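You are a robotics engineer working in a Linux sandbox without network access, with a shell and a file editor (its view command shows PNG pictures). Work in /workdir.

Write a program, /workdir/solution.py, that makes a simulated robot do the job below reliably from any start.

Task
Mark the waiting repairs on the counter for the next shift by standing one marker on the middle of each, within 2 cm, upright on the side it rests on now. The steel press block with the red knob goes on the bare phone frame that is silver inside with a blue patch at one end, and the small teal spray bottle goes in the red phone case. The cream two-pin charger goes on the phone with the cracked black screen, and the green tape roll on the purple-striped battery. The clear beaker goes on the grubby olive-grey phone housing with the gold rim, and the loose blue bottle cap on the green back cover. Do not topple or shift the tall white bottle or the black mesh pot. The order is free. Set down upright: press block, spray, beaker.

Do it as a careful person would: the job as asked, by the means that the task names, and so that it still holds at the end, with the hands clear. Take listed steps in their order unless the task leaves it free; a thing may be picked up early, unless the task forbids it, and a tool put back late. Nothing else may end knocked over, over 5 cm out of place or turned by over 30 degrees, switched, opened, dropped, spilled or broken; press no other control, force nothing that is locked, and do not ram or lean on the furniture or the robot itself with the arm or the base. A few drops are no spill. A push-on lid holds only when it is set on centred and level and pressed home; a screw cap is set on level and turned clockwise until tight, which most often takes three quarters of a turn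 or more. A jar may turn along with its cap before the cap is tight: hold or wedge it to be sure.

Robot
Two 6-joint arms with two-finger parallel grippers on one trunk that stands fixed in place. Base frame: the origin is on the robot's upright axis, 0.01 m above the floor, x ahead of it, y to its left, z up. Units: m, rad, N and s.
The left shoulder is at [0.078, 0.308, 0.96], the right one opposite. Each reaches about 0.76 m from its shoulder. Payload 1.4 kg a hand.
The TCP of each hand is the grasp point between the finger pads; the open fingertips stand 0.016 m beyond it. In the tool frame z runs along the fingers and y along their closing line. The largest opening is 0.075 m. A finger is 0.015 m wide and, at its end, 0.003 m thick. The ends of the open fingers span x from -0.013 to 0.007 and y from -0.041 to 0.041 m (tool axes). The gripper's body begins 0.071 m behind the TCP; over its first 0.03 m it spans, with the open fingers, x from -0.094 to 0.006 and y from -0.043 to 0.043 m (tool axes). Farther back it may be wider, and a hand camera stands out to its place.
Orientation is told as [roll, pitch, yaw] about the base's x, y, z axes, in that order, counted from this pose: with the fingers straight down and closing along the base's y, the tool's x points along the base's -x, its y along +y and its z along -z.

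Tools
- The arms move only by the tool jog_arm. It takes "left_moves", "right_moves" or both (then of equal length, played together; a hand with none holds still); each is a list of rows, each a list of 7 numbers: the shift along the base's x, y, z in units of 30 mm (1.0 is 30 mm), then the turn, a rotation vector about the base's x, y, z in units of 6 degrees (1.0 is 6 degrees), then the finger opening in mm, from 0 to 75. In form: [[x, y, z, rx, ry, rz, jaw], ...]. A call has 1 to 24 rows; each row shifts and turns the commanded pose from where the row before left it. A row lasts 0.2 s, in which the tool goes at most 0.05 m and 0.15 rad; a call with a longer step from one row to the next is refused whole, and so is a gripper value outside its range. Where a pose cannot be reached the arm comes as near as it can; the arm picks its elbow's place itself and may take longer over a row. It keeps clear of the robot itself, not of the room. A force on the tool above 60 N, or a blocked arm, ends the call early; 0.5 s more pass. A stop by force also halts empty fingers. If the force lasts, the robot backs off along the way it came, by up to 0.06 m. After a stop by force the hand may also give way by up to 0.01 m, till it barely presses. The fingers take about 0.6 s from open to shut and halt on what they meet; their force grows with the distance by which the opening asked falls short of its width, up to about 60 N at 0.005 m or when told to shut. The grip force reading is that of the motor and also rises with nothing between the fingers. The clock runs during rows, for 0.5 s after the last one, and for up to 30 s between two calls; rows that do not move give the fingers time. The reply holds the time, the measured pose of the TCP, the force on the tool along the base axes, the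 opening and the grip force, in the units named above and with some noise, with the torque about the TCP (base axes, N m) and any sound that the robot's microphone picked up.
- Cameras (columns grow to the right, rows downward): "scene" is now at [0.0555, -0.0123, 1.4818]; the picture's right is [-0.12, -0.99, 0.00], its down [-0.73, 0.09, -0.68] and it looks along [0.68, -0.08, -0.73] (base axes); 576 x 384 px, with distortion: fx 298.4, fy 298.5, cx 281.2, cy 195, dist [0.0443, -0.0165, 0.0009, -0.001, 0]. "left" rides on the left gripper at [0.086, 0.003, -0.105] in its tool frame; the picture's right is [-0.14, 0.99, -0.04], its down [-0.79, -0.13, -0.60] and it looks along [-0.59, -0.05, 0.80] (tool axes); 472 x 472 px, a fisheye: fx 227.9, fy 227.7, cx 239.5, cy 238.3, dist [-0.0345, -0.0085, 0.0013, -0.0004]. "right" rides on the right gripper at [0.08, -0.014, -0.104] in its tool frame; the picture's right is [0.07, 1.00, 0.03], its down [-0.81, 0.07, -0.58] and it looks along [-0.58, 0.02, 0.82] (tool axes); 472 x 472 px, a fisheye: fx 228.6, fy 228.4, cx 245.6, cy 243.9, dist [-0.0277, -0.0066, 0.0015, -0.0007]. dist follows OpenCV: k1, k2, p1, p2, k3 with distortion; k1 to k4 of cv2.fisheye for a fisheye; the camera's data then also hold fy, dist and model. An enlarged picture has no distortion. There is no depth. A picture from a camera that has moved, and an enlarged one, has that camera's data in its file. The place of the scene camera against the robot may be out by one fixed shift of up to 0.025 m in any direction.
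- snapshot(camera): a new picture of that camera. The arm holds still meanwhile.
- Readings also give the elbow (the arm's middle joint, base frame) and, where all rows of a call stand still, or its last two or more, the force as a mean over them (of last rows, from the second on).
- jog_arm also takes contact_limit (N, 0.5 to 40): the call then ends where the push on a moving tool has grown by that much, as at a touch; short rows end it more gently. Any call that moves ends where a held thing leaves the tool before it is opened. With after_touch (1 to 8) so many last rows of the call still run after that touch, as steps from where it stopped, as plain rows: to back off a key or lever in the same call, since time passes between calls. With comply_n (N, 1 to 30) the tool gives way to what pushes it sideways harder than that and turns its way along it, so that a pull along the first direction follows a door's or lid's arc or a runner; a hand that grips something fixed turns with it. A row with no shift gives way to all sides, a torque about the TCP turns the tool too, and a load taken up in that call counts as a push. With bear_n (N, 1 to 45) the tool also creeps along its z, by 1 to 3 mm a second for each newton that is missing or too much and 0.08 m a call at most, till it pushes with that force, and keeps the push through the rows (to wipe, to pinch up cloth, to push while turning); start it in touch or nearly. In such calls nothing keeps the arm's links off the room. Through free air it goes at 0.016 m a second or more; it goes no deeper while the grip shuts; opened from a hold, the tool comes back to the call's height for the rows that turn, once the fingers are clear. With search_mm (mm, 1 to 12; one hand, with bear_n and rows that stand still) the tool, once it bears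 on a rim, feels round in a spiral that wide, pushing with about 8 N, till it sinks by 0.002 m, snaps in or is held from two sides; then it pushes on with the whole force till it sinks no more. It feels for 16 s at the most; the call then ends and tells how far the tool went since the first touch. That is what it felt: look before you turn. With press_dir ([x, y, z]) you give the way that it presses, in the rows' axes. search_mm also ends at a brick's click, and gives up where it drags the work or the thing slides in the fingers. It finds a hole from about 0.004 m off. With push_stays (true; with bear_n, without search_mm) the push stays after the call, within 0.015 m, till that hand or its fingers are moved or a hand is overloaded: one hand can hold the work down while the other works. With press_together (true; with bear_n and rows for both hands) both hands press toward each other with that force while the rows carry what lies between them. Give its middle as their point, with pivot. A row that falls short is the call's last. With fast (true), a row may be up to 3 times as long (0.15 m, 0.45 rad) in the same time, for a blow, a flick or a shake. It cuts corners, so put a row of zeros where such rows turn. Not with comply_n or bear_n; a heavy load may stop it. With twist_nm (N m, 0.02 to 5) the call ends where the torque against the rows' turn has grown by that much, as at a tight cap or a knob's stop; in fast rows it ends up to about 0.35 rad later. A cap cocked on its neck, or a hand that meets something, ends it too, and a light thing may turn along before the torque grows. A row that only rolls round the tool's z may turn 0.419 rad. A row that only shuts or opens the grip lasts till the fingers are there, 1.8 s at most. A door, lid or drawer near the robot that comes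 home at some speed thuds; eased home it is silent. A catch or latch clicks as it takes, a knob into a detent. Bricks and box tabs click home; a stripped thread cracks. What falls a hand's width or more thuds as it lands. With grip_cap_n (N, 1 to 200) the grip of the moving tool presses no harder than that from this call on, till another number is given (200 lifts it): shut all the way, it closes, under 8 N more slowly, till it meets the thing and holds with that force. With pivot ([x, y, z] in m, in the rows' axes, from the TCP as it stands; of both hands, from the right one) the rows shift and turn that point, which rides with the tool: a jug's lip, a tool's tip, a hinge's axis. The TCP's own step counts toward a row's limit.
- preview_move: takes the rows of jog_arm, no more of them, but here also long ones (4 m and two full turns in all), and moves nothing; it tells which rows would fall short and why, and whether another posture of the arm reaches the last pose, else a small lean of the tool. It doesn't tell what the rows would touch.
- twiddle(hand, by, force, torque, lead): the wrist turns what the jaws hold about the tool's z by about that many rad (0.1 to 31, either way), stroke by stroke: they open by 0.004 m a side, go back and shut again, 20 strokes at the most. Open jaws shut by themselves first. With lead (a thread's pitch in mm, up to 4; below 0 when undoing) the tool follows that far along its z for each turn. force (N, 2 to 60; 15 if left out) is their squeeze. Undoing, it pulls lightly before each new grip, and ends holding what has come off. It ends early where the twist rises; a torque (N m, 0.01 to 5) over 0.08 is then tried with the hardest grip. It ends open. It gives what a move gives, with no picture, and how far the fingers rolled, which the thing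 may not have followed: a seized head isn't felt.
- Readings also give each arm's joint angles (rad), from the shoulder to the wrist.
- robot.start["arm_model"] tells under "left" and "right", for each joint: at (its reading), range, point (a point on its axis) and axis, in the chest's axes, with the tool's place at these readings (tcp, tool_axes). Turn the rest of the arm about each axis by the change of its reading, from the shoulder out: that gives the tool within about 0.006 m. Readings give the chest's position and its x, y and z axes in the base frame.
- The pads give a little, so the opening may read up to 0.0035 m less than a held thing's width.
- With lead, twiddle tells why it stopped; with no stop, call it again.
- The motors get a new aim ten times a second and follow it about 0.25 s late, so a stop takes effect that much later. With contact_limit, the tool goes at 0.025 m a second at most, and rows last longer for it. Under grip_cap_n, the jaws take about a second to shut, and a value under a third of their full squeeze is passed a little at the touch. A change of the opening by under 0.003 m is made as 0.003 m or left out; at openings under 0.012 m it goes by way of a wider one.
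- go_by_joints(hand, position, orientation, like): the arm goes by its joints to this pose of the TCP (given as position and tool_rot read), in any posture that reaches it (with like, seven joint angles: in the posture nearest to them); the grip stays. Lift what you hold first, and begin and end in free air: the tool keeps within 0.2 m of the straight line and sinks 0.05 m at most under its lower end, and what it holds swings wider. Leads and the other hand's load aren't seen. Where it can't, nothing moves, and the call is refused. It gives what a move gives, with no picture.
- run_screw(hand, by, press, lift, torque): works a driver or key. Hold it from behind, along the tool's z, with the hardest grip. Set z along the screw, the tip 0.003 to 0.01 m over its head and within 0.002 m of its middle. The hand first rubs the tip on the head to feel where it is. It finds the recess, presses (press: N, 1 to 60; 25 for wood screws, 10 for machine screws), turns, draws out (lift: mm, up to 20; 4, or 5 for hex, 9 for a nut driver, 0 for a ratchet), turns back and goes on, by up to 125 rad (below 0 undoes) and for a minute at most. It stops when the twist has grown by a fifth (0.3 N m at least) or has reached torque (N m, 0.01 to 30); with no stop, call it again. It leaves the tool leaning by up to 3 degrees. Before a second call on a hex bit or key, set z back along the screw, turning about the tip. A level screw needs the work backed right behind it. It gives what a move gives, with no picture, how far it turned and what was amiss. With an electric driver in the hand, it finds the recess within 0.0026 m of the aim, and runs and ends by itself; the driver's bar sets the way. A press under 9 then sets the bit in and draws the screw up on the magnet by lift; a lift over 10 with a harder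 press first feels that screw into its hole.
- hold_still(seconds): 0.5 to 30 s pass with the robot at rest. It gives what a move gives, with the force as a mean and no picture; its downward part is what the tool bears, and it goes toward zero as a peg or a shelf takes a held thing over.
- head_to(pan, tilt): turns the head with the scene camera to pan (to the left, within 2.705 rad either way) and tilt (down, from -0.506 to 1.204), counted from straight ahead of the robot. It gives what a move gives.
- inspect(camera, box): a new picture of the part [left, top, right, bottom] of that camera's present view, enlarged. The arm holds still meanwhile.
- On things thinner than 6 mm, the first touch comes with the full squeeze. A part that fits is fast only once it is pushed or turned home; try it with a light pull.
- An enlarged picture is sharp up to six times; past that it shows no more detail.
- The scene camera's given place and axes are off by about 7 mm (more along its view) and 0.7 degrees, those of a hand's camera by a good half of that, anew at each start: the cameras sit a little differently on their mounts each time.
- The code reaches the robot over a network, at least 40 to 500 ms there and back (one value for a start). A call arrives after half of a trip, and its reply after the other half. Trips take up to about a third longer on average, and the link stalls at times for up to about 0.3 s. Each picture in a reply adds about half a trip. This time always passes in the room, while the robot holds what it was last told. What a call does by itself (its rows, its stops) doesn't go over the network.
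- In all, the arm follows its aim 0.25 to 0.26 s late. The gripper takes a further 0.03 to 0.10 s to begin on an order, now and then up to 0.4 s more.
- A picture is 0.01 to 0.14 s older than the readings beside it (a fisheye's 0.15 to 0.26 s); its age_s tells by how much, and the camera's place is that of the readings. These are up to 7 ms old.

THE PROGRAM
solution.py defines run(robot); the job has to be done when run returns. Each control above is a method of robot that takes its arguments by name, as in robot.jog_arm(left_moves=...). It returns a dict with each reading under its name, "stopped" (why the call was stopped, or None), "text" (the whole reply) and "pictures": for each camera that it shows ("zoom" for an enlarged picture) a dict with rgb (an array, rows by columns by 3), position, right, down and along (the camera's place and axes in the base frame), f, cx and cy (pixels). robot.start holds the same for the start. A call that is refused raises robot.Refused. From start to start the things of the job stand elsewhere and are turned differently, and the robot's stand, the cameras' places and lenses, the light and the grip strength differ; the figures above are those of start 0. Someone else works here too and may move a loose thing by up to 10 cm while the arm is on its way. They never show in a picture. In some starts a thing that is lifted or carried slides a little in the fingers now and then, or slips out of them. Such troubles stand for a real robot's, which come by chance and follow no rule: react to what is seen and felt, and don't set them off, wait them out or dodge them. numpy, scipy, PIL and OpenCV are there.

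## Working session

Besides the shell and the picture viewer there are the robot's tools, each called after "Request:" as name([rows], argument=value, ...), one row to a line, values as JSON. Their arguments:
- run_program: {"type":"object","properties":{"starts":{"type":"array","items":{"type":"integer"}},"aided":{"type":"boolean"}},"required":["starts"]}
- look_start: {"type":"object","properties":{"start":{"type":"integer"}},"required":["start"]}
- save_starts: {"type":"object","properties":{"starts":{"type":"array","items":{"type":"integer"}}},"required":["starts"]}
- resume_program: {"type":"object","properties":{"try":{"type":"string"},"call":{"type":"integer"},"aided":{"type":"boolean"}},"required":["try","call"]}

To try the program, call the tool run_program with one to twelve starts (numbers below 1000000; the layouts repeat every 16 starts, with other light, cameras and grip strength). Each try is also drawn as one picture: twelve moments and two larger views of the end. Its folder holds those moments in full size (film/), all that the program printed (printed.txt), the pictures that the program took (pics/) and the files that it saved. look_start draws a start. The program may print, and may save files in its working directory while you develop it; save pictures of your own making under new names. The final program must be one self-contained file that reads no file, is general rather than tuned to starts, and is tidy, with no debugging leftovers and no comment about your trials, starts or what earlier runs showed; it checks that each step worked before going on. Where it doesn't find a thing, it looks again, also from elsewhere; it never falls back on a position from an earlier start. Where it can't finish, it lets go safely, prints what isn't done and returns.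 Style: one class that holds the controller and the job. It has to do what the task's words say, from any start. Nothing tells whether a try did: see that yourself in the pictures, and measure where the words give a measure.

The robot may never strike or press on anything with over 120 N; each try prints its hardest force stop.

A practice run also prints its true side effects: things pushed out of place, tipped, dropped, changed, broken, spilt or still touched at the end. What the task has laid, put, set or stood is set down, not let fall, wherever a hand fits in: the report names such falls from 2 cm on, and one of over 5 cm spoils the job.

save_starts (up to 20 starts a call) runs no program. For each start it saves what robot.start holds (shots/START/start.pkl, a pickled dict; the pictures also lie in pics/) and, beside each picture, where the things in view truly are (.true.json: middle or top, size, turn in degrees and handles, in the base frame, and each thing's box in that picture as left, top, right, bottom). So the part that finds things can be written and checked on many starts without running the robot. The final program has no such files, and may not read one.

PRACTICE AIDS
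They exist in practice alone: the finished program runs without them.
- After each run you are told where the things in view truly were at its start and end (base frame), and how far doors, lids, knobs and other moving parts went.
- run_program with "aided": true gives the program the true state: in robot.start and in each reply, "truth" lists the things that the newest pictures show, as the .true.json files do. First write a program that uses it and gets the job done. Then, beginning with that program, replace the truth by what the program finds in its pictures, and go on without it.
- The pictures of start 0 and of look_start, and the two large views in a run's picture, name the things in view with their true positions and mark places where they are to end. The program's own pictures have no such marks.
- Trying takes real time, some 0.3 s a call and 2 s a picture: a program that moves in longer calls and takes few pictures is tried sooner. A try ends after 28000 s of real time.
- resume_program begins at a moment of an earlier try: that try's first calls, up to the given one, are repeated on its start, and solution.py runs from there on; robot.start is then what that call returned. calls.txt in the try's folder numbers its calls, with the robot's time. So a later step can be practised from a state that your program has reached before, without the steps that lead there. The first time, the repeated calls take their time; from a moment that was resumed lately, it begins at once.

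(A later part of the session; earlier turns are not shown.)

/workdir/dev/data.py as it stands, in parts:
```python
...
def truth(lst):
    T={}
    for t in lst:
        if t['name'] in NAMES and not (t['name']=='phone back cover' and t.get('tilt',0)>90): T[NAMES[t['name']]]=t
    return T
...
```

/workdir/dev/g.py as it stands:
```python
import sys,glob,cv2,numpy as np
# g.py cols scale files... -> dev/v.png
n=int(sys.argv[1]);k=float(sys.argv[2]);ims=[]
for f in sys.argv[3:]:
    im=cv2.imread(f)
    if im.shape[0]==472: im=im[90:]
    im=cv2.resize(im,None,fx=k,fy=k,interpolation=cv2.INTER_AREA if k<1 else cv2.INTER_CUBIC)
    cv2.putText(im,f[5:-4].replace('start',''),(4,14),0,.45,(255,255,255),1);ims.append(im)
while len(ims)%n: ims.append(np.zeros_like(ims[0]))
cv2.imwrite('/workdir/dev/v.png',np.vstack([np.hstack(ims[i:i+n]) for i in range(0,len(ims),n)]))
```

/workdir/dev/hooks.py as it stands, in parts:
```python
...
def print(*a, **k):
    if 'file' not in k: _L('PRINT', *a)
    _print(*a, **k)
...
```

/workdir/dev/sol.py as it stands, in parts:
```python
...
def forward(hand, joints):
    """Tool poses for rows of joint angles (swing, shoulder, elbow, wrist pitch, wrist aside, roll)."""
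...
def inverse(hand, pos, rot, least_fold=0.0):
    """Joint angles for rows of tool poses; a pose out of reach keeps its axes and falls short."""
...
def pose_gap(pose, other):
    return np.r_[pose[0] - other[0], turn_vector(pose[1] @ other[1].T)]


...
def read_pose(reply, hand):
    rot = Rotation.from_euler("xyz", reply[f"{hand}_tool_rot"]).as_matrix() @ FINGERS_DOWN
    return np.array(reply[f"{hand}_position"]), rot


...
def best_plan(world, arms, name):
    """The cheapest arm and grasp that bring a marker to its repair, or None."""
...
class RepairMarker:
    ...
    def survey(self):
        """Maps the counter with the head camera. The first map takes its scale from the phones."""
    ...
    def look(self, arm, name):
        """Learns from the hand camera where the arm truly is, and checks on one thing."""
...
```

```bash
cd /workdir; tail -4 runs/009_start5/log.txt | cut -c1-200; tail -3 runs/009_start5/calls.txt; dmesg 2>/dev/null | grep -i -E "kill|oom" | tail -3 | cut -c1-250; grep -h -E "STOPPED|TEXT|REFUSED" runs/009_*/log.txt | cut -c1-250 | head; for s in 1 2 3 4 5 6 7 8; do echo $s $(grep -E "refine beaker" runs/009_start$s/log.txt | sed -E 's/.*\] sup/ /; s/ sc/\//'); done; for s in 2 3 4 6 7 8; do echo "== $s"; grep -E "inhand|  load " runs/009_start$s/log.txt | grep -v fingers | sed -E 's/.*inhand//; s/.* foot(-?[0-9.]+ tilt)/ foot\1/; s/(0\.[0-9]{2})[0-9]+/\1/' | paste - - | tr -s ' '; done
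```

```text
[34]  plan beaker left tilt24 h-12>6 at[529.5 231.6  78.3] open0.032 cost 0.0,0.0,0.9 err[-0.2  0.4 -0.1  0.3  0.9  0.7][-8.5 -0.6 -7.8]
[35]      l at[527.1 230.2 201.9] lag[ 2.4  1.4 -3.6] w75.0 g0.1 F[ 2.1 -0.6  2.9] el0.87
[36]   reg beaker d [-3.2 -1.   1.2] [ 0.3 -0.2 -0.2] sd [ 7.5 12.3 12.9] bat98 bea73 blo49 box95 cap100 cas100 cha100 cov77 fra98 hou99 pho100 pot79 spr100 tap66
[36]   refine beaker [ 0.2 -0.2  0. ] sup0.74 sc0.71
34 54.5 s snapshot
35 58.5 s jog_arm
36 58.7 s snapshot
1 0.32/0.25
2 0.53/0.40 0.71/0.61 0.66/0.65 0.68/0.51
3 0.51/0.39 0.77/0.62 0.65/0.65 0.75/0.61
4 0.38/0.33 0.65/0.61 0.10/0.08 0.50/0.31 0.70/0.63 0.56/0.56 0.62/0.52
5 0.60/0.48 0.85/0.73 0.15/0.11 0.53/0.42 0.74/0.71
6 0.56/0.41 0.92/0.79 0.77/0.70 0.80/0.66
7 0.36/0.34 0.68/0.54 0.63/0.55 0.83/0.71
8 0.53/0.49 0.90/0.79 0.10/0.14 0.58/0.54 0.85/0.80 0.78/0.64 0.85/0.72
== 2
 [ 0.4 -0.1 -2.5] [ 0.8 -0.2 -0.3] {'beaker': 0.54}	 foot28.9 tilt0.8 TRUE foot 26 tilt 2
 [ 1.4 -0. -2.2] [ 0.6 -0.3 -0.2] {'beaker': 0.40}	 foot34.5 tilt0.7 TRUE foot 34 tilt 2
 [-0.5 0.1 0.7] [ 0.2 -1.2 -0.2] {'tape': 0.9}	 foot25.0 tilt0.6 TRUE foot 25 tilt 1
 [-0.3 -0.1 0.6] [-0.2 -0.3 0.1] {'tape': 0.92}	 foot38.5 tilt2.2 TRUE foot 39 tilt 1
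 [ 0.2 -0.1 0.7] [-0. -0.5 0. ] {'cap': 1.0}	 foot26.3 tilt0.5 TRUE foot 27 tilt 0
 [ 0.2 -0.1 -0.5] [-0.1 -0.6 -0. ] {'cap': 0.96}	 foot26.3 tilt1.1 TRUE foot 27 tilt 0
 [-0.1 0.1 -0.2] [ 0.1 0.4 -0.1] {'spray': 0.81}	 foot28.7 tilt0.6 TRUE foot 28 tilt 0
 [-0.2 -0.1 -0.2] [-0.1 0.6 0.2] {'spray': 0.71}	 foot36.4 tilt0.6 TRUE foot 41 tilt 1
 [ 0.7 -0.2 0.5] [-0. 0.3 -0.1] {'charger': 1.0}	 foot37.4 tilt0.4 TRUE foot 38 tilt 0
 [-0.2 -0. 0.4] [-0. 0.4 -0. ] {'charger': 0.90}	 foot48.1 tilt0.2 TRUE foot 46 tilt 1
 [-2.7 -1.5 5.9] [ 1.1 -1.2 -0.1] {'block': 0.45}	 foot25.7 tilt0.7 TRUE foot 24 tilt 1
 [-2.3 -0.1 3.4] [ 0. 11.9 -0.6] {'block': 0.46}	 foot36.7 tilt0.5 TRUE foot 37 tilt 0
== 3
 [ 0.3 0.1 -3.4] [-0.9 -0.2 -0. ] {'beaker': 0.57}	 foot28.7 tilt0.5 TRUE foot 24 tilt 2
 [ 0.5 -0.2 -0.6] [-0.7 -0.2 0. ] {'beaker': 0.62}	 foot37.7 tilt1.8 TRUE foot 34 tilt 2
 [-0.8 0.3 1.8] [ 0.2 -2.4 -0.2] {'tape': 1.0}	 foot25.8 tilt2.3 TRUE foot 25 tilt 0
 [-0. 0.1 0.1] [ 0.1 0.1 -0.1] {'tape': 0.96}	 foot37.0 tilt3.2 TRUE foot 38 tilt 1
 [0.8 0.1 0. ] [-0. 0.1 -0. ] {'cap': 1.0}	 foot27.3 tilt0.2 TRUE foot 26 tilt 0
 [ 0.4 -0.1 -0.5] [-0. -0.1 -0. ] {'cap': 1.0}	 foot26.8 tilt0.4 TRUE foot 26 tilt 0
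 [-0.2 0.1 -0.3] [ 0.1 0.7 -0.1] {'spray': 0.80}	 foot27.6 tilt0.9 TRUE foot 27 tilt 0
 [-0. -0.1 -1.2] [-0. 0.5 -0. ] {'spray': 0.68}	 foot34.4 tilt1.1 TRUE foot 37 tilt 0
 [1.3 0.1 1.3] [0. 0.2 0. ] {'charger': 0.5}	 foot39.7 tilt0.2 TRUE foot 38 tilt 0
 [1.8 0. 1.7] [-0.1 0.3 0.1] {'charger': 0.9}	 foot45.5 tilt0.5 TRUE foot 47 tilt 0
 [-0.3 -0.2 2.4] [0.5 1.3 0.1] {'block': 0.72}	 foot25.1 tilt1.8 TRUE foot 25 tilt 1
 [-2.6 -1.2 -0.2] [ 1.6 10.2 -2.4] {'block': 0.35}	 foot33.3 tilt0.6 TRUE foot 35 tilt 1
== 4
 [ 2.2 0.2 -6.2] [ 3. -0.6 -0.8] {'beaker': 0.75}	 foot32.0 tilt2.9 TRUE foot 24 tilt 3
 [-0.1 0.1 1.2] [ 0.3 -0. -0.3] {'beaker': 0.61}	 foot38.9 tilt3.4 TRUE foot 127 tilt 3
 [-0.1 0.2 0.9] [-0.1 -0.1 0.1] {'cap': 1.0}	 foot23.6 tilt0.2 TRUE foot 23 tilt 0
 [ 0.3 -0.1 -0.3] [-0.1 -0.3 0. ] {'cap': 1.0}	 foot28.7 tilt0.5 TRUE foot 30 tilt 0
 [-0.8 0.1 -1.3] [-0.1 1.3 0.1] {'spray': 0.75}	 foot26.6 tilt1.9 TRUE foot 23 tilt 1
 [-0.5 0.1 1.8] [ 0.1 1.2 -0.2] {'spray': 0.60}	 foot36.6 tilt1.7 TRUE foot 39 tilt 1
 [ 0.8 -0.1 0.2] [-0. -0.3 -0. ] {}	 foot37.5 tilt0.5 TRUE foot 37 tilt 1
 [-0.9 -0.5 -2.5] [-0.2 -1.8 -0. ] {}	 foot52.3 tilt1.0 TRUE foot 49 tilt 0
 [-0.3 -0.4 -5.9] [-0.1 -1.5 0.1] {'tape': 0.95}	 foot35.8 tilt1.8 TRUE foot 32 tilt 0
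 [ 0.6 0.5 -0.3] [ 0.2 0.7 -0.2] {'tape': 1.0}	 foot36.4 tilt1.1 TRUE foot 37 tilt 1
 [-0.9 0.1 -1.2] [ 0.1 -0.2 -0.1] {'tape': 0.97}	 foot28.5 tilt0.1 TRUE foot 27 tilt 0
 [-0.3 -0. 0.1] [ 0.1 -0.5 -0.1] {'tape': 1.0}	 foot48.7 tilt2.7 TRUE foot 49 tilt 2
 [ 0. -0.1 1.2] [0.4 0.2 0.2] {'block': 0.73}	 foot23.6 tilt0.9 TRUE foot 23 tilt 1
 [ 3. -1.6 -4.5] [ 0.3 -0. 1.2] {'block': 0.38}	 foot38.2 tilt0.9 TRUE foot 41 tilt 0
== 6
 [ 0.9 0.2 -2.9] [-0.7 -0.2 -0.4] {'beaker': 0.64}	 foot30.7 tilt0.5 TRUE foot 26 tilt 3
 [ 1. -0.1 -1.4] [-0.6 -0.4 -0.3] {'beaker': 0.66}	 foot38.5 tilt1.6 TRUE foot 36 tilt 2
 [-0.6 0.2 1.6] [-0.3 -1.5 0.1] {'tape': 0.90}	 foot24.5 tilt1.3 TRUE foot 25 tilt 0
 [-0. -0. 0.2] [-0.2 0.7 0.1] {'tape': 0.88}	 foot39.1 tilt1.9 TRUE foot 41 tilt 1
 [-0.5 0.1 0.5] [-0.1 0.1 0. ] {'cap': 1.0}	 foot26.4 tilt0.3 TRUE foot 26 tilt 0
 [ 0.3 -0.2 -0.4] [-0.1 0.2 0. ] {'cap': 1.0}	 foot34.2 tilt0.7 TRUE foot 35 tilt 1
 [-0. 0.1 -0.1] [ 0. 0.5 -0.1] {'spray': 0.71}	 foot25.4 tilt1.1 TRUE foot 24 tilt 1
 [-0.2 -0. -0.1] [-0. 0.3 -0. ] {'spray': 0.70}	 foot38.7 tilt0.5 TRUE foot 42 tilt 1
 [ 1.2 -0.4 0.5] [ 0.1 0.3 -0.2] {'charger': 0.66}	 foot36.9 tilt0.5 TRUE foot 37 tilt 0
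 [ 0.9 0.1 -1.1] [ 0.1 0.3 -0.1] {'charger': 1.0}	 foot48.7 tilt0.5 TRUE foot 46 tilt 2
 [-1.4 -0.2 4.6] [ 0.3 -0.6 -0.1] {'block': 0.61}	 foot25.0 tilt0.5 TRUE foot 27 tilt 0
 [-2.7 1.1 2.4] [-0.5 5.2 0.3] {'block': 0.32}	 foot32.6 tilt1.5 TRUE foot 36 tilt 1
== 7
 [-0.5 -0.1 -2.5] [ 0.4 -0.1 -0.2] {'beaker': 0.60}	 foot26.8 tilt0.7 TRUE foot 23 tilt 3
 [ 0.1 0.1 -0.3] [ 0.5 -0.1 0. ] {'beaker': 0.55}	 foot36.6 tilt1.2 TRUE foot 32 tilt 3
 [-0.6 0.5 -0.5] [ 0.2 -1.5 -0.3] {'tape': 1.0}	 foot27.3 tilt1.4 TRUE foot 24 tilt 0
 [-0.8 0.1 0.8] [ 0.1 0.6 -0.2] {'tape': 1.0}	 foot44.1 tilt2.4 TRUE foot 41 tilt 1
 [-0.5 0.2 0.8] [-0.1 0.7 0. ] {'cap': 1.0}	 foot28.0 tilt0.6 TRUE foot 27 tilt 0
 [ 1.1 -0.1 -1.4] [-0.1 -3.1 0. ] {'cap': 1.0}	 foot25.8 tilt1.8 TRUE foot 26 tilt 1
 [-0.6 -0.1 -0.9] [ 0.1 0.4 -0.1] {'spray': 0.85}	 foot26.9 tilt1.1 TRUE foot 24 tilt 1
 [-0.3 -0.1 -0.3] [-0.3 1.4 0.3] {'spray': 0.79}	 foot35.4 tilt1.4 TRUE foot 34 tilt 0
 [-2.2 -0.3 -4. ] [ 0. -2.2 -0.1] {}	 foot37.0 tilt0.6 TRUE foot 36 tilt 1
 [ 0.2 -0.2 0. ] [-0. -0. -0.1] {}	 foot52.2 tilt1.2 TRUE foot 51 tilt 1
 [ 0.1 0.2 -0.1] [-0.2 0.7 -0.2] {'block': 0.73}	 foot24.1 tilt1.6 TRUE foot 22 tilt 1
 [-0.7 -0.1 0.2] [ 0.2 -0. -0.1] {'block': 0.33}	 foot36.2 tilt0.1 TRUE foot 37 tilt 1
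== 8
 [ 0.5 0.3 -3.1] [ 2. -0.3 -0.4] {'beaker': 0.67}	 foot29.9 tilt2.1 TRUE foot 25 tilt 4
 [ 0.2 0.1 -0.4] [ 0.4 -0.2 -0. ] {'beaker': 0.77}	 foot31.3 tilt2.0 TRUE foot 27 tilt 4
 [-2.2 0.4 2.8] [-0.2 -3.1 0.1] {'tape': 0.98}	 foot22.7 tilt2.4 TRUE foot 23 tilt 1
 [-0.4 -0.5 1. ] [0. 0.1 0. ] {'tape': 1.0}	 foot37.8 tilt4.1 TRUE foot 39 tilt 2
 [0.5 0. 0.3] [-0. -0.1 0. ] {'cap': 1.0}	 foot28.6 tilt0.3 TRUE foot 29 tilt 0
 [ 0.1 -0.1 -0.3] [-0.1 -0.1 0. ] {'cap': 1.0}	 foot36.2 tilt0.9 TRUE foot 36 tilt 1
 [-0.2 -0.1 -1.2] [ 0.2 0.5 -0.2] {'spray': 0.73}	 foot27.4 tilt1.1 TRUE foot 24 tilt 1
 [0.4 0. 0.3] [-0. -0.4 0. ] {'spray': 0.72}	 foot37.6 tilt0.7 TRUE foot 38 tilt 1
 [ 0.1 -0.1 -0.1] [ 0.1 -0.2 -0.1] {'charger': 0.90}	 foot37.9 tilt0.6 TRUE foot 36 tilt 1
 [-0.1 -0. -0. ] [ 0.1 0. -0.1] {'charger': 0.90}	 foot47.9 tilt1.2 TRUE foot 44 tilt 2
 [-3.1 -3.8 9.5] [ 1.1 -5.8 0.1] {'block': 0.64}	 foot19.0 tilt5.3 TRUE foot 24 tilt 1
 [-5.4 2.3 4.6] [-1.2 -3.5 -1.3] {'block': 0.31}	 foot31.5 tilt6.9 TRUE foot 36 tilt 1
```

```bash
cd /workdir && cat > dev/rec.py <<'E'
import pickle,sys,glob,numpy as np
sys.path.insert(0,'/workdir/dev')
np.set_printoptions(precision=1,suppress=True,linewidth=220)
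def load(d):
    f=open(f'/workdir/runs/{d}/rec.pkl','rb');start=pickle.load(f);calls=[];states=[];lags=[]
    while True:
        try: e=pickle.load(f)
        except Exception: break
        if e[0]=='state': states.append((e[1],*e[2]))
        elif e[0]=='lag': lags.append((e[1],*e[2]))
        else: calls.append(e)
    return start,calls,states,lags
class Fake:
    class Refused(Exception): pass
    def __init__(s,start,calls,at=0): s.start=start;s._c=calls;s._i=at
    def __getattr__(s,n):
        def call(**kw):
            name,k,r=s._c[s._i];assert name==n,(name,n,s._i);s._i+=1;return r
        return call
def me_at(S,start,calls,st):
    import copy
    kind,n,vars_,a,k=copy.deepcopy(st)
    me=S.RepairMarker(Fake(start,calls,n));blank=[vars(x) for x in me.arms];vars(me).update(vars_)
    for x,b in zip(me.arms,blank):
        for key in b: vars(x).setdefault(key,b[key])
    return me,a,k
def truth_at(start,calls,n):
    import data as D
    T={}
    for r in [start]+[c[2] for c in calls[:n]]:
        if isinstance(r,dict): T.update(D.truth([t for t in r.get('truth') or [] if 'yaw' in t and t['centre'][2]>0.77]))
    return T
E
cat > dev/t8.py <<'E'
from rec import *
import sol as S,tracemalloc,time,cProfile,pstats
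start,calls,states,lags=load('009_start2')
def prof(tag,f):
    tracemalloc.start();f();pk=tracemalloc.get_traced_memory()[1];tracemalloc.stop()
    t=time.process_time();pr=cProfile.Profile();pr.runcall(f);print(tag,pk>>20,'MB',round(time.process_time()-t,1),'s')
    st=pstats.Stats(pr).stats;print('   ',[(k[2],round(v[3],2)) for k,v in sorted(st.items(),key=lambda kv:-kv[1][3]) if 'sol.py' in k[0]][:12])
sv=[s for s in states if s[0]=='survey'];lk=[s for s in states if s[0]=='look']
prof('survey0',lambda:me_at(S,start,calls,sv[0])[0].survey())
prof('survey1',lambda:me_at(S,start,calls,sv[1])[0].survey())
def f():
    me,a,k=me_at(S,start,calls,lk[1]);me.look(*a,**k)
prof('look',f)
me,a,k=me_at(S,start,calls,lk[0])
for n in ('beaker','tape','spray'): prof(n,lambda:S.best_plan(me.world,me.arms,n))
E
cd dev && python t8.py; free -m
```

```text
survey0 344 MB 14.9 s
    [('survey', 12.65), ('detect', 11.26), ('search', 9.83), ('cue_score', 9.38), ('project', 5.46), ('sample', 2.77), ('<lambda>', 1.6), ('head_view', 1.4), ('mosaic', 1.4), ('refine', 1.35), ('outline', 0.86), ('cover_mask', 0.78)]
survey1 344 MB 3.0 s
    [('survey', 2.13), ('head_view', 1.42), ('mosaic', 1.42), ('detect', 0.7), ('refine', 0.7), ('outline', 0.49), ('cover_mask', 0.45), ('read_colours', 0.36), ('project', 0.36), ('contour', 0.2), ('trace', 0.16), ('tone', 0.13)]
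look 39 MB 0.8 s
    [('look', 0.82), ('register', 0.73), ('outline', 0.33), ('cue_score', 0.33), ('cover_mask', 0.3), ('project', 0.27), ('contour', 0.13), ('trace', 0.11), ('sample', 0.1), ('align', 0.08), ('find_edges', 0.05), ('hand_view', 0.05)]
beaker 13 MB 1.9 s
    [('best_plan', 1.86), ('pose_cost', 1.79), ('stand_cost', 1.79), ('crowding', 1.64), ('gap_to', 1.45), ('best_setting', 1.41), ('grasp_choices', 0.39), ('joints_for', 0.09), ('best_route', 0.06), ('inverse', 0.06), ('lack', 0.05), ('hand_points', 0.04)]
tape 19 MB 1.7 s
    [('best_plan', 1.67), ('stand_cost', 1.64), ('pose_cost', 1.57), ('crowding', 1.41), ('gap_to', 1.24), ('best_setting', 1.13), ('grasp_choices', 0.52), ('joints_for', 0.11), ('inverse', 0.07), ('hand_points', 0.06), ('on_map', 0.06), ('forward', 0.05)]
spray 38 MB 6.9 s
    [('best_plan', 6.91), ('stand_cost', 6.82), ('pose_cost', 6.75), ('crowding', 6.48), ('gap_to', 5.99), ('grasp_choices', 5.33), ('best_setting', 1.5), ('lack', 0.19), ('joints_for', 0.16), ('inverse', 0.11), ('on_map', 0.09), ('forward', 0.08)]
               total        used        free      shared  buff/cache   available
Mem:            3984         328        3198          13         679        3655
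Swap:              0           0           0
```

```bash
cd /workdir && python dev/g.py 3 1 $(ls runs/009_start8/o*_load.png | tail -2) $(ls runs/009_start2/o*_load.png | tail -2)  $(ls runs/009_start7/o*_load.png | tail -4 | head -1) $(ls runs/009_start4/o*_load.png | head -1); grep -E "plan tape|miss|PICK" runs/009_start4/log.txt | cut -c1-200
```

```text
[15] SURVEY cpu15 level 0.8012 missing [] spr93/100 blo70/55 cap100/100 tap100/75 bot93/97 pot84/93 cas92/93 cov95/91 bat95/100 fra83/95 hou91/96 box88/100 pho100/99 cha97/84 bea83/82
[15]    miss bea177 tap123 cap101 spr230 cha220 blo136 TRUE bea174 tap123 cap101 spr227 cha223 blo134
[15] PICK beaker
[31] SURVEY cpu25 level 0.8012 missing [] spr93/100 blo95/88 cap100/100 tap100/77 bot93/97 pot84/93 cas92/94 cov95/90 bat95/100 fra83/97 hou91/96 box88/100 pho100/100 cha97/82 bea88/86
[31]    miss bea204 tap123 cap101 spr230 cha220 blo136 TRUE bea201 tap123 cap101 spr227 cha223 blo134
[31] PICK beaker
[69] SURVEY cpu50 level 0.8012 missing [] spr93/100 blo95/100 cap100/100 tap100/75 bot93/97 pot84/92 cas92/95 cov95/90 bat95/100 fra83/97 hou83/83 box88/100 pho100/100 cha97/84 bea91/85
[69]    miss bea5 tap123 cap101 spr230 cha220 blo136 TRUE bea5 tap123 cap101 spr227 cha223 blo134
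[69]  plan tape right tilt56 h-12>18 at[ 753.4 -207.2   21.6] open0.075 cost 8.4,39.8,49.9 err[0. 0. 0. 0. 0. 0.][0. 0. 0.]
[69] PICK cap
[107] SURVEY cpu61 level 0.8012 missing [] spr93/100 blo95/100 cap100/100 tap100/77 bot93/97 pot84/93 cas92/95 cov95/90 bat95/100 fra83/94 hou83/83 box88/100 pho100/100 cha98/87 bea91/84
[107]    miss bea4 tap123 cap5 spr230 cha220 blo136 TRUE bea5 tap123 cap4 spr227 cha223 blo134
[107]  plan tape right tilt56 h-18>18 at[ 753.6 -206.5   21.6] open0.075 cost 6.3,2.4,9.6 err[ 0.3 -0.2 -0.6 -0.6  0.   0.1][ 8.4  7.3 -4.8]
[107] PICK spray
[151] SURVEY cpu77 level 0.8012 missing [] spr89/94 blo95/100 cap100/100 tap100/77 bot93/97 pot84/92 cas91/94 cov95/90 bat95/100 fra83/96 hou83/83 box88/100 pho99/99 cha98/84 bea91/84
[151]    miss bea4 tap123 cap5 spr2 cha220 blo136 TRUE bea5 tap123 cap4 spr3 cha223 blo134
[151]  plan tape right tilt56 h-18>18 at[ 753.6 -206.4   21.6] open0.075 cost 6.4,2.4,9.7 err[ 0.3 -0.2 -0.6 -0.6  0.   0.1][ 8.4  7.3 -4.8]
[151] PICK charger
[189] SURVEY cpu87 level 0.8012 missing [] spr89/93 blo95/100 cap100/100 tap100/75 bot93/97 pot84/93 cas91/94 cov95/90 bat95/100 fra83/98 hou82/85 box88/100 pho98/100 cha98/100 bea91/84
[189]    miss bea4 tap123 cap5 spr2 cha1 blo136 TRUE bea5 tap123 cap4 spr3 cha4 blo134
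[189]  plan tape right tilt54 h-12>18 at[ 753.6 -207.2   21.8] open0.075 cost 3.8,2.1,6.8 err[ 0.2 -0.5  0.1 -0.3 -0.  -0.4][11.9  6.8 -4.3]
[189] PICK tape
[192]  plan tape right tilt54 h-12>18 at[ 753.6 -207.2   21.8] open0.075 cost 3.8,2.1,6.8 err[ 0.1 -0.9 -0.1 -0.7  0.  -0. ][11.5  7.9 -4.8]
[194]  plan tape right tilt54 h-12>18 at[ 753.6 -207.2   21.8] open0.075 cost 3.6,1.6,6.1 err[ 0.4 -1.   0.7 -0.4 -0.5  0.2][13.4  8.8 -3.3]
[233] SURVEY cpu93 level 0.8012 missing [] spr89/93 blo95/100 cap100/100 tap100/99 bot93/97 pot84/93 cas91/95 cov95/90 bat66/100 fra83/97 hou82/83 box88/100 pho98/100 cha98/100 bea91/85
[233]    miss bea4 tap16 cap5 spr2 cha1 blo136 TRUE bea5 tap16 cap4 spr3 cha4 blo134
[233]  plan tape right tilt54 h18>19 at[731.2 -92.   26.8] open0.075 cost 1.7,2.5,5.0 err[ 0.1 -0.3  3.2 -3.9 -0.3 -0.2][9.5 9.1 9.5]
[233] PICK tape
[236]  plan tape right tilt54 h18>19 at[731.2 -92.   26.8] open0.075 cost 1.7,2.6,5.1 err[-0.3 -0.6  3.4 -4.6  0.2 -0.8][10.7  5.7  7.9]
[238]  plan tape right tilt56 h18>19 at[731.1 -92.1  26.6] open0.075 cost 2.9,3.0,6.7 err[ 0.4 -0.7  3.3 -3.9 -0.1  0.1][6.5 3.9 6.4]
[276] SURVEY cpu99 level 0.8012 missing [] spr89/94 blo95/100 cap100/100 tap100/97 bot93/97 pot84/93 cas91/94 cov95/90 bat90/100 fra83/97 hou83/84 box88/100 pho99/99 cha98/100 bea91/85
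[276]    miss bea4 tap3 cap5 spr1 cha1 blo136 TRUE bea5 tap3 cap4 spr3 cha4 blo134
[276] PICK block
[314] SURVEY cpu108 level 0.8012 missing [] spr89/93 blo79/88 cap100/100 tap100/97 bot94/97 pot84/92 cas91/94 cov95/90 bat90/100 fra80/95 hou83/83 box88/100 pho99/99 cha98/100 bea91/85
[314]    miss bea4 tap3 cap5 spr2 cha1 blo5 TRUE bea5 tap3 cap4 spr3 cha4 blo1
```

View /workdir/dev/v.png

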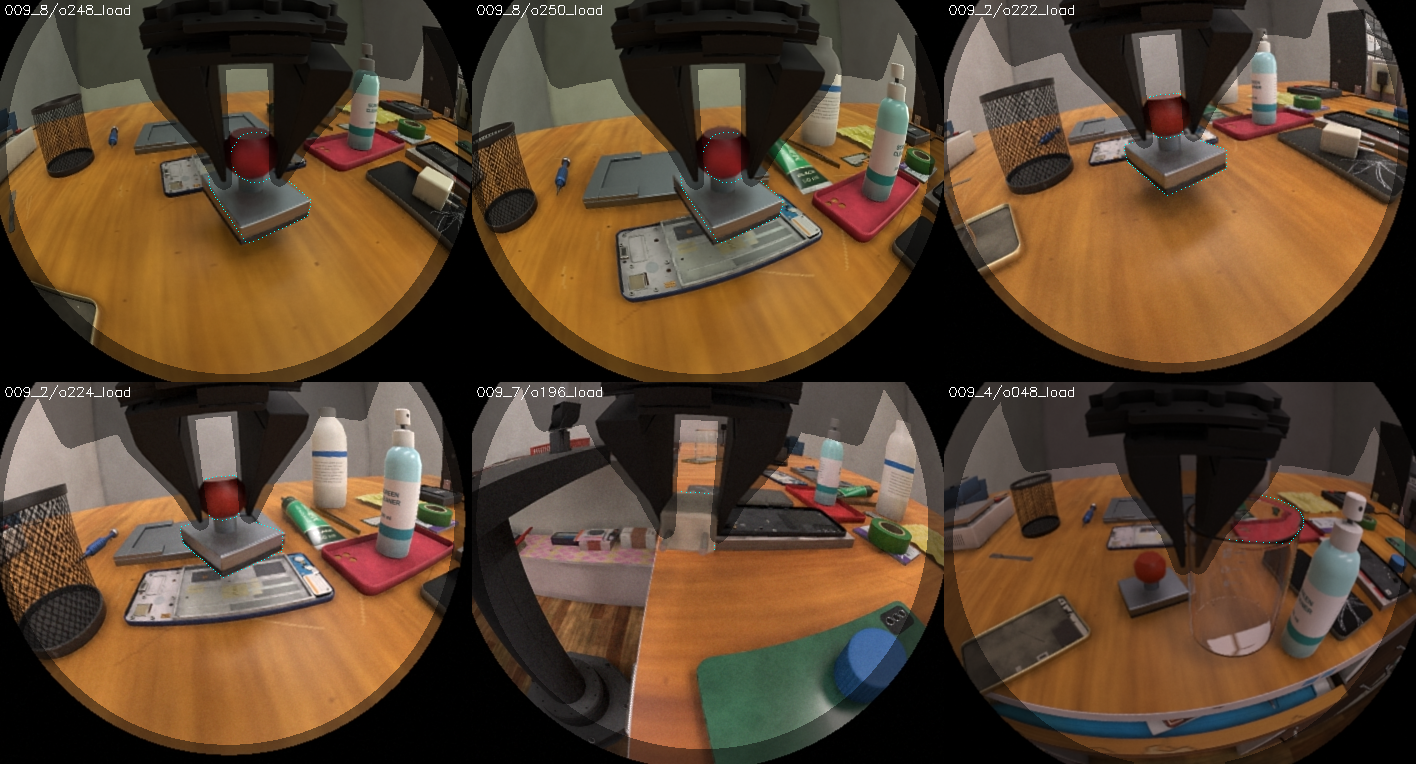

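```bash
cd /workdir && awk -F'[][]' '$2>=195 && $2<=226' runs/009_start4/log.txt | grep -v -E "refine|inhand|settle|load" | sed -E 's/ sd \[[^]]*\]//; s/ g[0-9.]+ / /; s/ +/ /g' | cut -c1-130; grep "miss " runs/009_start7/log.txt | sed 's/.*TRUE//' | head -5; cat > dev/t9.py <<'E'
from rec import *
import sol as S
import collections
R=collections.defaultdict(list)
for s in (2,3,4,6,7,8):
    start,calls,states,lags=load(f'009_start{s}');prev={}
    for h,aim,q,ld in lags:
        aim=np.ravel(aim)
        if h in prev:
            d=q-prev[h]
            for j in range(6):
                if abs(d[j])>0.004 and (ld in (None,'block')): R[(j,ld,d[j]>0)].append((aim-q)[j]*1e3)
        prev[h]=q
for j in range(6): print(j,*[f"{ld}{'+' if p else '-'} {np.percentile(R[(j,ld,p)],[10,50,90])}" for ld in (None,'block') for p in (True,False)])
E
cd dev; python t9.py
```

```text
[195] r at[ 748.3 -206.4 65.3] lag[ 3.7 -0.6 -3.5] w75.0 F[-6.8 -0.7 1.3] el0.54
[196] reg tape d [-1.3 -0.2 -2.1] [0.6 0.2 0.5] bat97 bot27 cov96 tap82
[197] r at[ 756. -207.3 61.4] lag[-0.9 -1.6 -9.4] w75.0 F[-2.2 0. 1.2] el0.46
[198] r at[ 753. -208.2 51.4] lag[-0.5 -0.3 -7.5] w75.0 F[ 0. -0.5 1.3] el0.50
[199] r at[ 756. -206.9 34.4] lag[ -2.5 -0.3 -12.5] w75.0 F[0.5 0.2 2.3] el0.53
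[200] reg tape d [-4.5 -0.8 2.1] [-1.1 -1.7 -0.5] bat83 bot4 cov60 tap59
[201] r at[ 755.2 -206.6 48.4] lag[-0.9 -0.5 -5.7] w75.0 F[ 0.4 -0.1 1. ] el0.30
[202] r at[ 753.3 -207. 27.2] lag[-0.1 -0.5 -3.1] w75.0 F[ 0.9 0.7 -0.3] el0.31
[203] r at[ 752.2 -207.4 19.3] lag[ 1.2 -0.6 1. ] w75.0 F[2. 0.5 0.1] el0.30
[204] r at[ 754.1 -206.7 19.1] lag[-0.2 -1.2 3.1] w75.0 F[ 4.6 1.8 -0.9] el0.36
[205] r at[ 752.7 -208.2 26.5] lag[ 0.2 -0.3 -0.2] w75.0 F[-2.9 -0.8 0.4] el0.35
[206] r at[ 756.3 -206.8 30.1] lag[-1.8 -0.1 -6. ] w75.0 F[1.3 1.3 0.3] el0.31
[207] r at[ 754.8 -207.5 23.8] lag[-2.1 0.3 -5.5] w75.0 F[-5.1 -0.9 0.8] el0.31
[207] set_jaw 0
[208] r at[ 753.6 -207.5 21. ] lag[-0.9 0.3 -2.7] w60.1 F[-3.7 -0.8 0.7] el0.30
[208] PLACE tape 0.075
[209] r at[ 745.6 -208.8 33.2] lag[ 5.4 0.8 15.2] w60.1 F[ 2.5 -0.3 -2.9] el0.28 foot12.0 tilt2.2
[210] r at[ 748.2 -207.9 44. ] lag[ 5.3 0.3 15.3] w60.1 F[ 2.4 0.2 -2.4] el0.43 foot23.1 tilt0.2
[211] r at[ 749.8 -207.9 53.1] lag[ 2.4 -0.3 2.9] w60.1 F[-4.6 -0.9 -0.4] el0.39 foot32.2 tilt0.3
[212] reg battery d [ 2.6 -1.4 -3.8] [ 0.8 0.9 -0.1] bat100 bot17 cov100
[213] r at[739.1 -93.4 53.9] lag[-1. 2.4 -3.2] w59.6 F[-5.9 -2. 0.7] el0.38 foot36.7 tilt1.8
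[214] reg battery d [ 1.1 -0.5 0.1] [-0.5 -0.1 0.1] bat100 bot0 box100 cas91 fra7 pot55 spr37
[215] r at[738.4 -93.7 37.2] lag[1.6 3.4 3.8] w59.6 F[-1.4 0.3 -1.6] el0.24 foot19.6 tilt0.6
[215] touch_down
[216] r at[740.7 -92.4 29.4] lag[ 0.2 2.4 -0. ] w59.6 F[ 0.8 -0.1 -0.1] el0.24 foot11.8 tilt0.3
[217] r at[742.3 -90.6 36.5] lag[-2.5 2.2 -8.4] w59.6 F[-3.6 -1.9 1.9] el0.29 foot19.0 tilt0.9
[218] r at[741.1 -89.3 23.4] lag[-3.4 1.3 -1.5] w59.6 F[ 3.4 0.9 -1.5] el0.24 foot5.8 tilt0.2
[219] r at[740.6 -89.3 30. ] lag[0.8 1.6 9.2] w59.6 F[ 2.7 0.7 -1.8] el0.32 foot12.4 tilt0.5
[220] r at[739.4 -89.5 28. ] lag[ 2.1 1.4 12.7] w59.6 F[-0.7 -0.5 -1.9] el0.34 foot10.5 tilt0.2
[221] r at[738. -90. 23.3] lag[ 3.4 1.9 14.5] w59.6 F[-0.7 0.1 -1.9] el0.38 foot5.8 tilt0.1
[222] r at[740.9 -88.5 31.5] lag[1.1 0.6 3.5] w59.6 F[-5.3 -1.9 0.5] el0.35 foot14.0 tilt0.9
[223] r at[739.2 -89.5 33.1] lag[ 1.7 1.2 13. ] w59.6 F[ 4.1 0.8 -1.8] el0.36 foot15.5 tilt0.4
[223] WITHDRAW tape 0.075
[223] set_jaw 0.075
[224] r at[739.9 -90. 35.5] lag[ 1.5 1.8 10.6] w74.6 F[-2. -0.4 1.3] el0.30
[225] r at[ 700.8 -102.7 180.1] lag[-0.4 0.4 13.7] w74.6 F[ 1. 0.1 -1.7] el0.36
[226] r at[ 328.7 -215.2 204.2] lag[-1.9 -0.9 0.8] w74.6 F[ 0.6 0.3 -0.1] el1.55
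 bea242 tap188 cap87 spr199 cha221 blo103
 bea1 tap188 cap87 spr199 cha221 blo103
 bea1 tap9 cap87 spr199 cha221 blo103
 bea1 tap9 cap1 spr199 cha221 blo103
 bea1 tap9 cap1 spr4 cha221 blo103Traceback (most recent call last):
  File "/workdir/dev/t9.py", line 14, in <module>
    for j in range(6): print(j,*[f"{ld}{'+' if p else '-'} {np.percentile(R[(j,ld,p)],[10,50,90])}" for ld in (None,'block') for p in (True,False)])
                                                            ~~~~~~~~~~~~~^^^^^^^^^^^^^^^^^^^^^^^^
    return _quantile_unchecked(
        a, q, axis, out, overwrite_input, method, keepdims, weights)
    return _ureduce(a,
                    func=_quantile_ureduce_func,
    ...<5 lines>...
                    overwrite_input=overwrite_input,
                    method=method)
    r = func(a, **kwargs)
    result = _quantile(arr,
                       quantiles=q,
    ...<2 lines>...
                       out=out,
                       weights=wgt)
    slices_having_nans = np.isnan(arr[-1, ...])
                                  ~~~^^^^^^^^^
IndexError: index -1 is out of bounds for axis 0 with size 0
```

```bash
cd /workdir && cat > dev/t9.py <<'E'
from rec import *
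import sol as S
import collections
R=collections.defaultdict(list)
for s in (2,3,4,6,7,8):
    start,calls,states,lags=load(f'009_start{s}');prev={}
    for h,aim,q,ld in lags:
        aim=np.ravel(aim)
        if h in prev and q[2]>0.55:
            d=q-prev[h]
            for j in range(6):
                if 0.3>abs(d[j])>0.004 and (ld in (None,'block')): R[(j,ld,d[j]>0)].append((aim-q)[j]*1e3)
        prev[h]=q
    if s==4:
        np.set_printoptions(precision=3)
        for i in (150,194,198,201,205,209,215,216,218,221):
            r=calls[i-1][2]
            if 't' not in r: continue
            p,Rr=S.read_pose(r,'right');print(i,np.array(r['right_joint angles']),S.inverse('right',p[None],Rr[None])[0])
        np.set_printoptions(precision=0)
for j in range(6): print(j,*[f"{ld}{'+' if p else '-'} {np.percentile(R[(j,ld,p)] or [0],[10,50,90])}" for ld in (None,'block') for p in (True,False)])
E
cd dev; python t9.py
```

```text
198 [0.178 1.309 0.    0.492 0.443 1.887 0.232] [ 0.178  1.304  0.503  0.437 -0.317  0.232]
201 [0.176 1.414 0.    0.3   0.532 1.873 0.237] [ 0.176  1.413  0.301  0.532 -0.304  0.239]
205 [0.173 1.421 0.    0.358 0.489 1.871 0.243] [ 0.174  1.427  0.345  0.495 -0.3    0.243]
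209 [0.175 1.436 0.    0.278 0.593 1.873 0.239] [ 0.175  1.435  0.278  0.592 -0.301  0.239]
215 [ 0.283  1.424  0.     0.295  0.524  1.553 -0.01 ] [ 0.283  1.451  0.24   0.552  0.02  -0.011]
216 [ 0.284  1.442  0.     0.297  0.492  1.553 -0.01 ] [ 0.284  1.469  0.24   0.523  0.018 -0.011]
218 [ 0.288  1.454  0.     0.298  0.475  1.553 -0.003] [ 0.288  1.482  0.24   0.506  0.015 -0.004]
221 [ 0.288  1.41   0.     0.382  0.438  1.552 -0.005] [ 0.287  1.411  0.384  0.438  0.02  -0.005]
0 None+ [-2.  2.  6.] None- [-5. -1.  3.] block+ [0. 3. 4.] block- [0. 0. 0.]
1 None+ [ 5. 10. 15.] None- [-21.  -5.  13.] block+ [-6.  2.  8.] block- [-31. -25. -17.]
2 None+ [-4.  4. 12.] None- [-12.  -1.   5.] block+ [-12.   3.  14.] block- [-24. -12.  -4.]
3 None+ [-5.  2. 10.] None- [-12.  -4.   4.] block+ [-19.  -8.  12.] block- [-35. -19.  -6.]
4 None+ [-5.  4.  8.] None- [-7. -3.  4.] block+ [4. 6. 8.] block- [-3. -0.  2.]
5 None+ [-4.  2.  7.] None- [-8. -3.  3.] block+ [0. 2. 5.] block- [-9. -8. -3.]
```

```bash
cd /workdir && python dev/g.py 3 1 runs/009_start4/o{192,194,196,200,212,214}_reg*; cat > dev/t10.py <<'E'
from rec import *
import sol as S
for s in (2,3,4,6,7,8):
    start,calls,states,lags=load(f'009_start{s}');w=0
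    for c in calls:
        r=c[2]
        if 't' in r:
            for h in S.SIDES:
                j=r[h+'_joint angles'];q=np.array([j[0],j[1],j[3],j[4],np.pi/2-j[5],j[6]]);p,R=S.forward(h,q[None]);w=np.maximum(w,np.abs(S.pose_gap((p[0],R[0]),S.read_pose(r,h))))
    T=truth_at(start,calls,len(calls));print(s,w*1e3,{n:(T[n]['tilt'],round(1e3*(T[n]['foot_top_z'][0]-T['case']['foot_top_z'][0]))) for n in S.JOBS})
print([[j['range'] for j in start['arm_model']['left'][k]] for k in start['arm_model']['left'] if k=='joints'] or start['arm_model']['left'].keys())
E
cd dev; python t10.py
```

```text
2 [   0.6  479.3    1.1   71.8    2.9 2294.1] {'beaker': (0, 3), 'tape': (0, 5), 'cap': (0, 6), 'spray': (0, 2), 'charger': (0, 9), 'block': (4, 3)}
3 [   0.7  480.9    1.    88.8    3.5 2345.1] {'beaker': (0, 3), 'tape': (0, 4), 'cap': (0, 6), 'spray': (0, 1), 'charger': (0, 8), 'block': (4, 3)}
4 [   0.7  527.7    1.2  146.4    3.  2286. ] {'beaker': (0, 4), 'tape': (0, 5), 'cap': (0, 7), 'spray': (0, 2), 'charger': (0, 9), 'block': (0, 4)}
6 [   0.8  485.9    1.   104.3    2.5 2264. ] {'beaker': (4, 3), 'tape': (0, 5), 'cap': (0, 6), 'spray': (0, 2), 'charger': (0, 9), 'block': (0, 8)}
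7 [   0.6  484.7    1.2   98.3    3.5 2283.1] {'beaker': (0, 3), 'tape': (0, 4), 'cap': (0, 6), 'spray': (0, 1), 'charger': (0, 8), 'block': (0, 7)}
8 [   0.6  485.2    0.9   72.8    3.  2282.1] {'beaker': (0, 3), 'tape': (0, 4), 'cap': (0, 6), 'spray': (0, 1), 'charger': (0, 8), 'block': (4, 3)}
dict_keys(['at', 'range', 'point', 'axis', 'slides', 'tcp', 'tool_axes'])
```

View /workdir/dev/v.png

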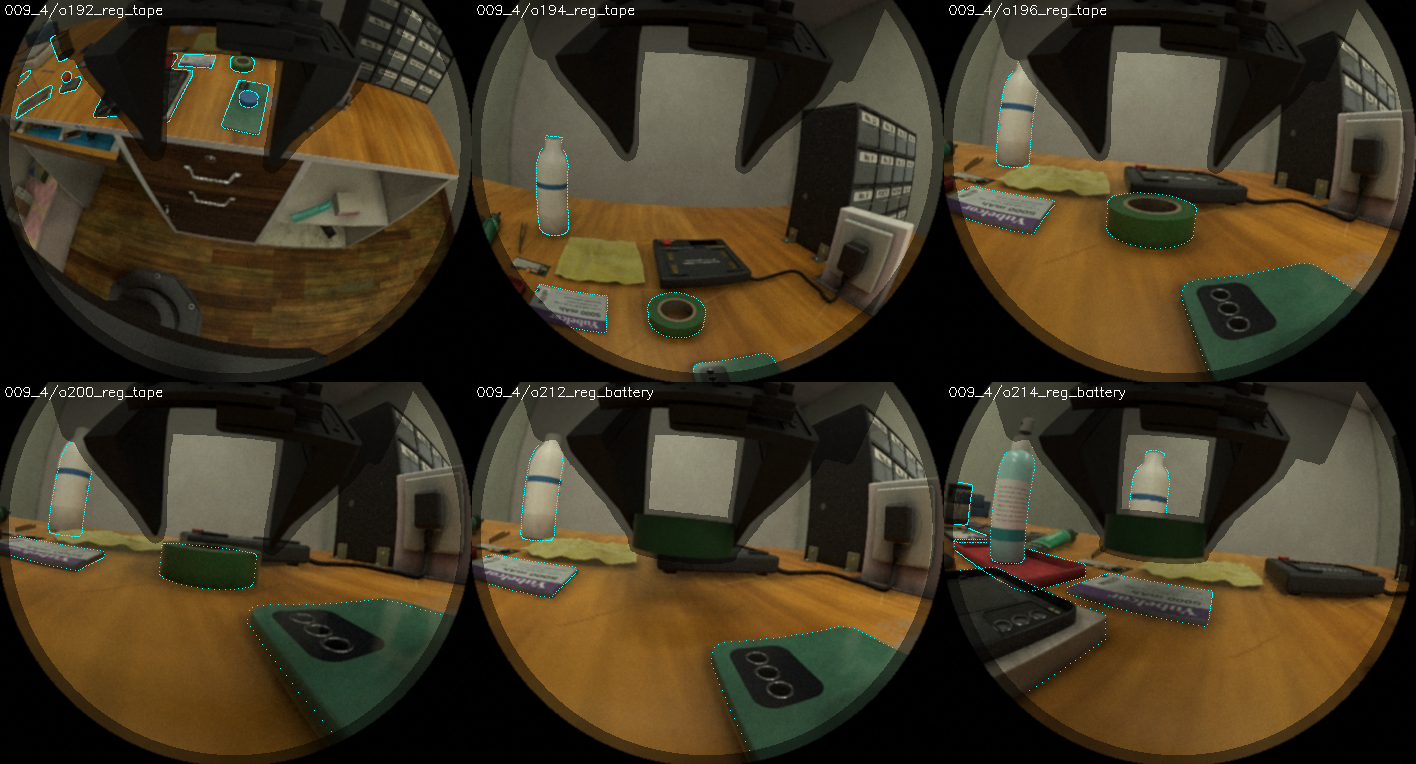

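```bash
cd /workdir && cat > dev/t10.py <<'E'
from rec import *
import sol as S
np.set_printoptions(precision=3)
start,calls,states,lags=load(f'009_start4');n=0
for i,c in enumerate(calls):
    r=c[2]
    if 't' in r:
        for h in S.SIDES:
            j=r[h+'_joint angles'];q=np.array([j[0],j[1],j[3],j[4],np.pi/2-j[5],j[6]]);p,R=S.forward(h,q[None]);w=np.abs(S.pose_gap((p[0],R[0]),S.read_pose(r,h)))
            if w.max()>0.01 and i in (0,3,18,33,60,285):
                p,R=S.read_pose(r,h);print(i,h,np.array(j),S.inverse(h,p[None],R[None])[0])
for h in S.SIDES: print(h,start['arm_model'][h]['range'],start['arm_model'][h]['axis'])
E
cd dev; python t10.py
```

```text
0 left [-0.155 -0.555  0.     2.185  0.419  1.443 -0.072] [ 0.154 -0.555  2.185  0.418 -0.125  0.071]
3 left [-1.138  0.129  0.     1.566  1.436  1.569 -0.003] [ 1.137  0.13   1.564  1.438 -0.002  0.003]
18 left [0.187 0.403 0.    1.271 1.112 1.794 0.546] [-0.187  0.403  1.271  1.112  0.225 -0.548]
60 left [-0.237  0.44   0.     1.218  1.063  1.639 -0.01 ] [0.236 0.439 1.219 1.062 0.069 0.01 ]
285 left [0.155 0.595 0.    1.759 0.037 1.813 0.281] [-0.154  0.595  1.759  0.036  0.244 -0.282]
left [[-2.58309, 3.01942], [-1.53589, 2.05949], [0.0, 0.0], [0.03491, 3.05433], [-1.53589, 1.53589], [0.03491, 3.10669], [-2.05949, 2.05949]] [[0.0, 0.0, -1.0], [-0.5845, 0.8114, 0.0], [0.0, 0.0, 0.0], [-0.5845, 0.8114, 0.0], [-0.5845, 0.8114, 0.0], [0.8114, 0.5845, 0.0051], [0.0025, -0.0121, 0.9999]]
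right [[-2.58309, 3.01942], [-1.53589, 2.05949], [0.0, 0.0], [0.03491, 3.05433], [-1.53589, 1.53589], [0.03491, 3.10669], [-2.05949, 2.05949]] [[0.0, 0.0, 1.0], [-0.4867, 0.8736, 0.0], [0.0, 0.0, 0.0], [-0.4867, 0.8736, 0.0], [-0.4867, 0.8736, 0.0], [-0.8736, -0.4867, -0.0006], [-0.003, 0.0066, -1.0]]
```

```bash
cd /workdir && cat > dev/t11.py <<'E'
# re-run recorded looks with the present code; summary of supports
from rec import *
import sol as S,collections,time
sup=[];orig=S.register
def reg(view,things,pivot,*a,**k):
    v,s=orig(view,things,pivot,*a,**k);R=v.axes.T@view.axes
    sup.append((s,(v.pos+R@(pivot-view.pos)-pivot)*1e3,{t.name:np.linalg.norm((t.pos-pivot)[:2]) for t in things}));return v,s
S.register=reg
A=collections.defaultdict(list);M=[]
for d in sys.argv[1:]:
    start,calls,states,lags=load(d)
    for st in states:
        if st[0]!='look':continue
        me,a,k=me_at(S,start,calls,st)
        try: me.look(*a,**k);e=''
        except RuntimeError as x: e=str(x)
        s,dd,dist=sup[-1];m=np.mean([v for n,v in s.items() if n not in S.LOOSE_FITS]);M.append(m)
        for n,v in s.items():
            if dist[n]<0.22: A[n].append(v*100)
        if m<0.72 or e: print(d,st[1],a[1],round(m,2),dd,e,' '.join(f'{k[:3]}{x*100:.0f}' for k,x in s.items()))
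print(len(M),np.mean(M))
print(' '.join(f'{n}{np.sort(v)[:3].round().astype(int)}/{np.median(v):.0f}' for n,v in A.items()))
E
cd dev; time python t11.py 009_start{2,4,7,8}
```

```text
009_start4 21 beaker 0.79 [ 0.8 -0.6 -1.6] the beaker is not where it was pho93 bea4 pot64 cas100 blo59 spr96 fra86 bat100 box100 hou95 bot59
009_start4 160 charger 0.68 [-0.3 -0.4 -0.5]  pho90 bea0 pot71 cas83 cha69 box94 spr51 fra58 cap95 cov100 bat96 hou39 bot73
009_start4 199 tape 0.67 [-4.5 -0.8  2.1]  bot4 cov60 bat83 tap59
009_start4 213 battery 0.59 [ 1.1 -0.5  0.1]  pot55 cas91 spr37 fra7 bat100 box100 bot0
009_start4 245 tape 0.58 [-1.4 -1.4  1.1]  pho45 pot64 cas74 spr24 fra25 bat88 tap91 box76 bot0
009_start4 254 battery 0.56 [ 2.2 -0.5 -2.5]  pho64 pot67 cas77 spr23 fra22 bat93 box60 bot0
009_start4 256 battery 0.6 [-1.  0.  1.]  pot75 cas93 spr44 fra2 bat100 box98 bot31
009_start8 21 beaker 0.83 [-0.7  0.2 -0.3] the beaker is not where it was pho100 bea3 pot89 cas100 box100 spr100 fra87 cap100 tap64 cov88 bat100 hou100 blo67
156 0.8880613295091575
beaker[ 3  4 26]/62 spray[23 24 37]/91 block[51 52 56]/82 housing[71 73 74]/100 pot[50 66 75]/79 charger[55 69 69]/100 cap[90 94 95]/100 cover[60 76 78]/92 box[29 51 54]/94 battery[70 83 83]/100 tape[40 59 75]/95 case[74 77 82]/99 bottle[ 6 13 23]/23 phone[64 64 76]/100 frame[58 61 69]/99
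real	1m20.311s
user	1m19.590s
sys	0m0.868s
```

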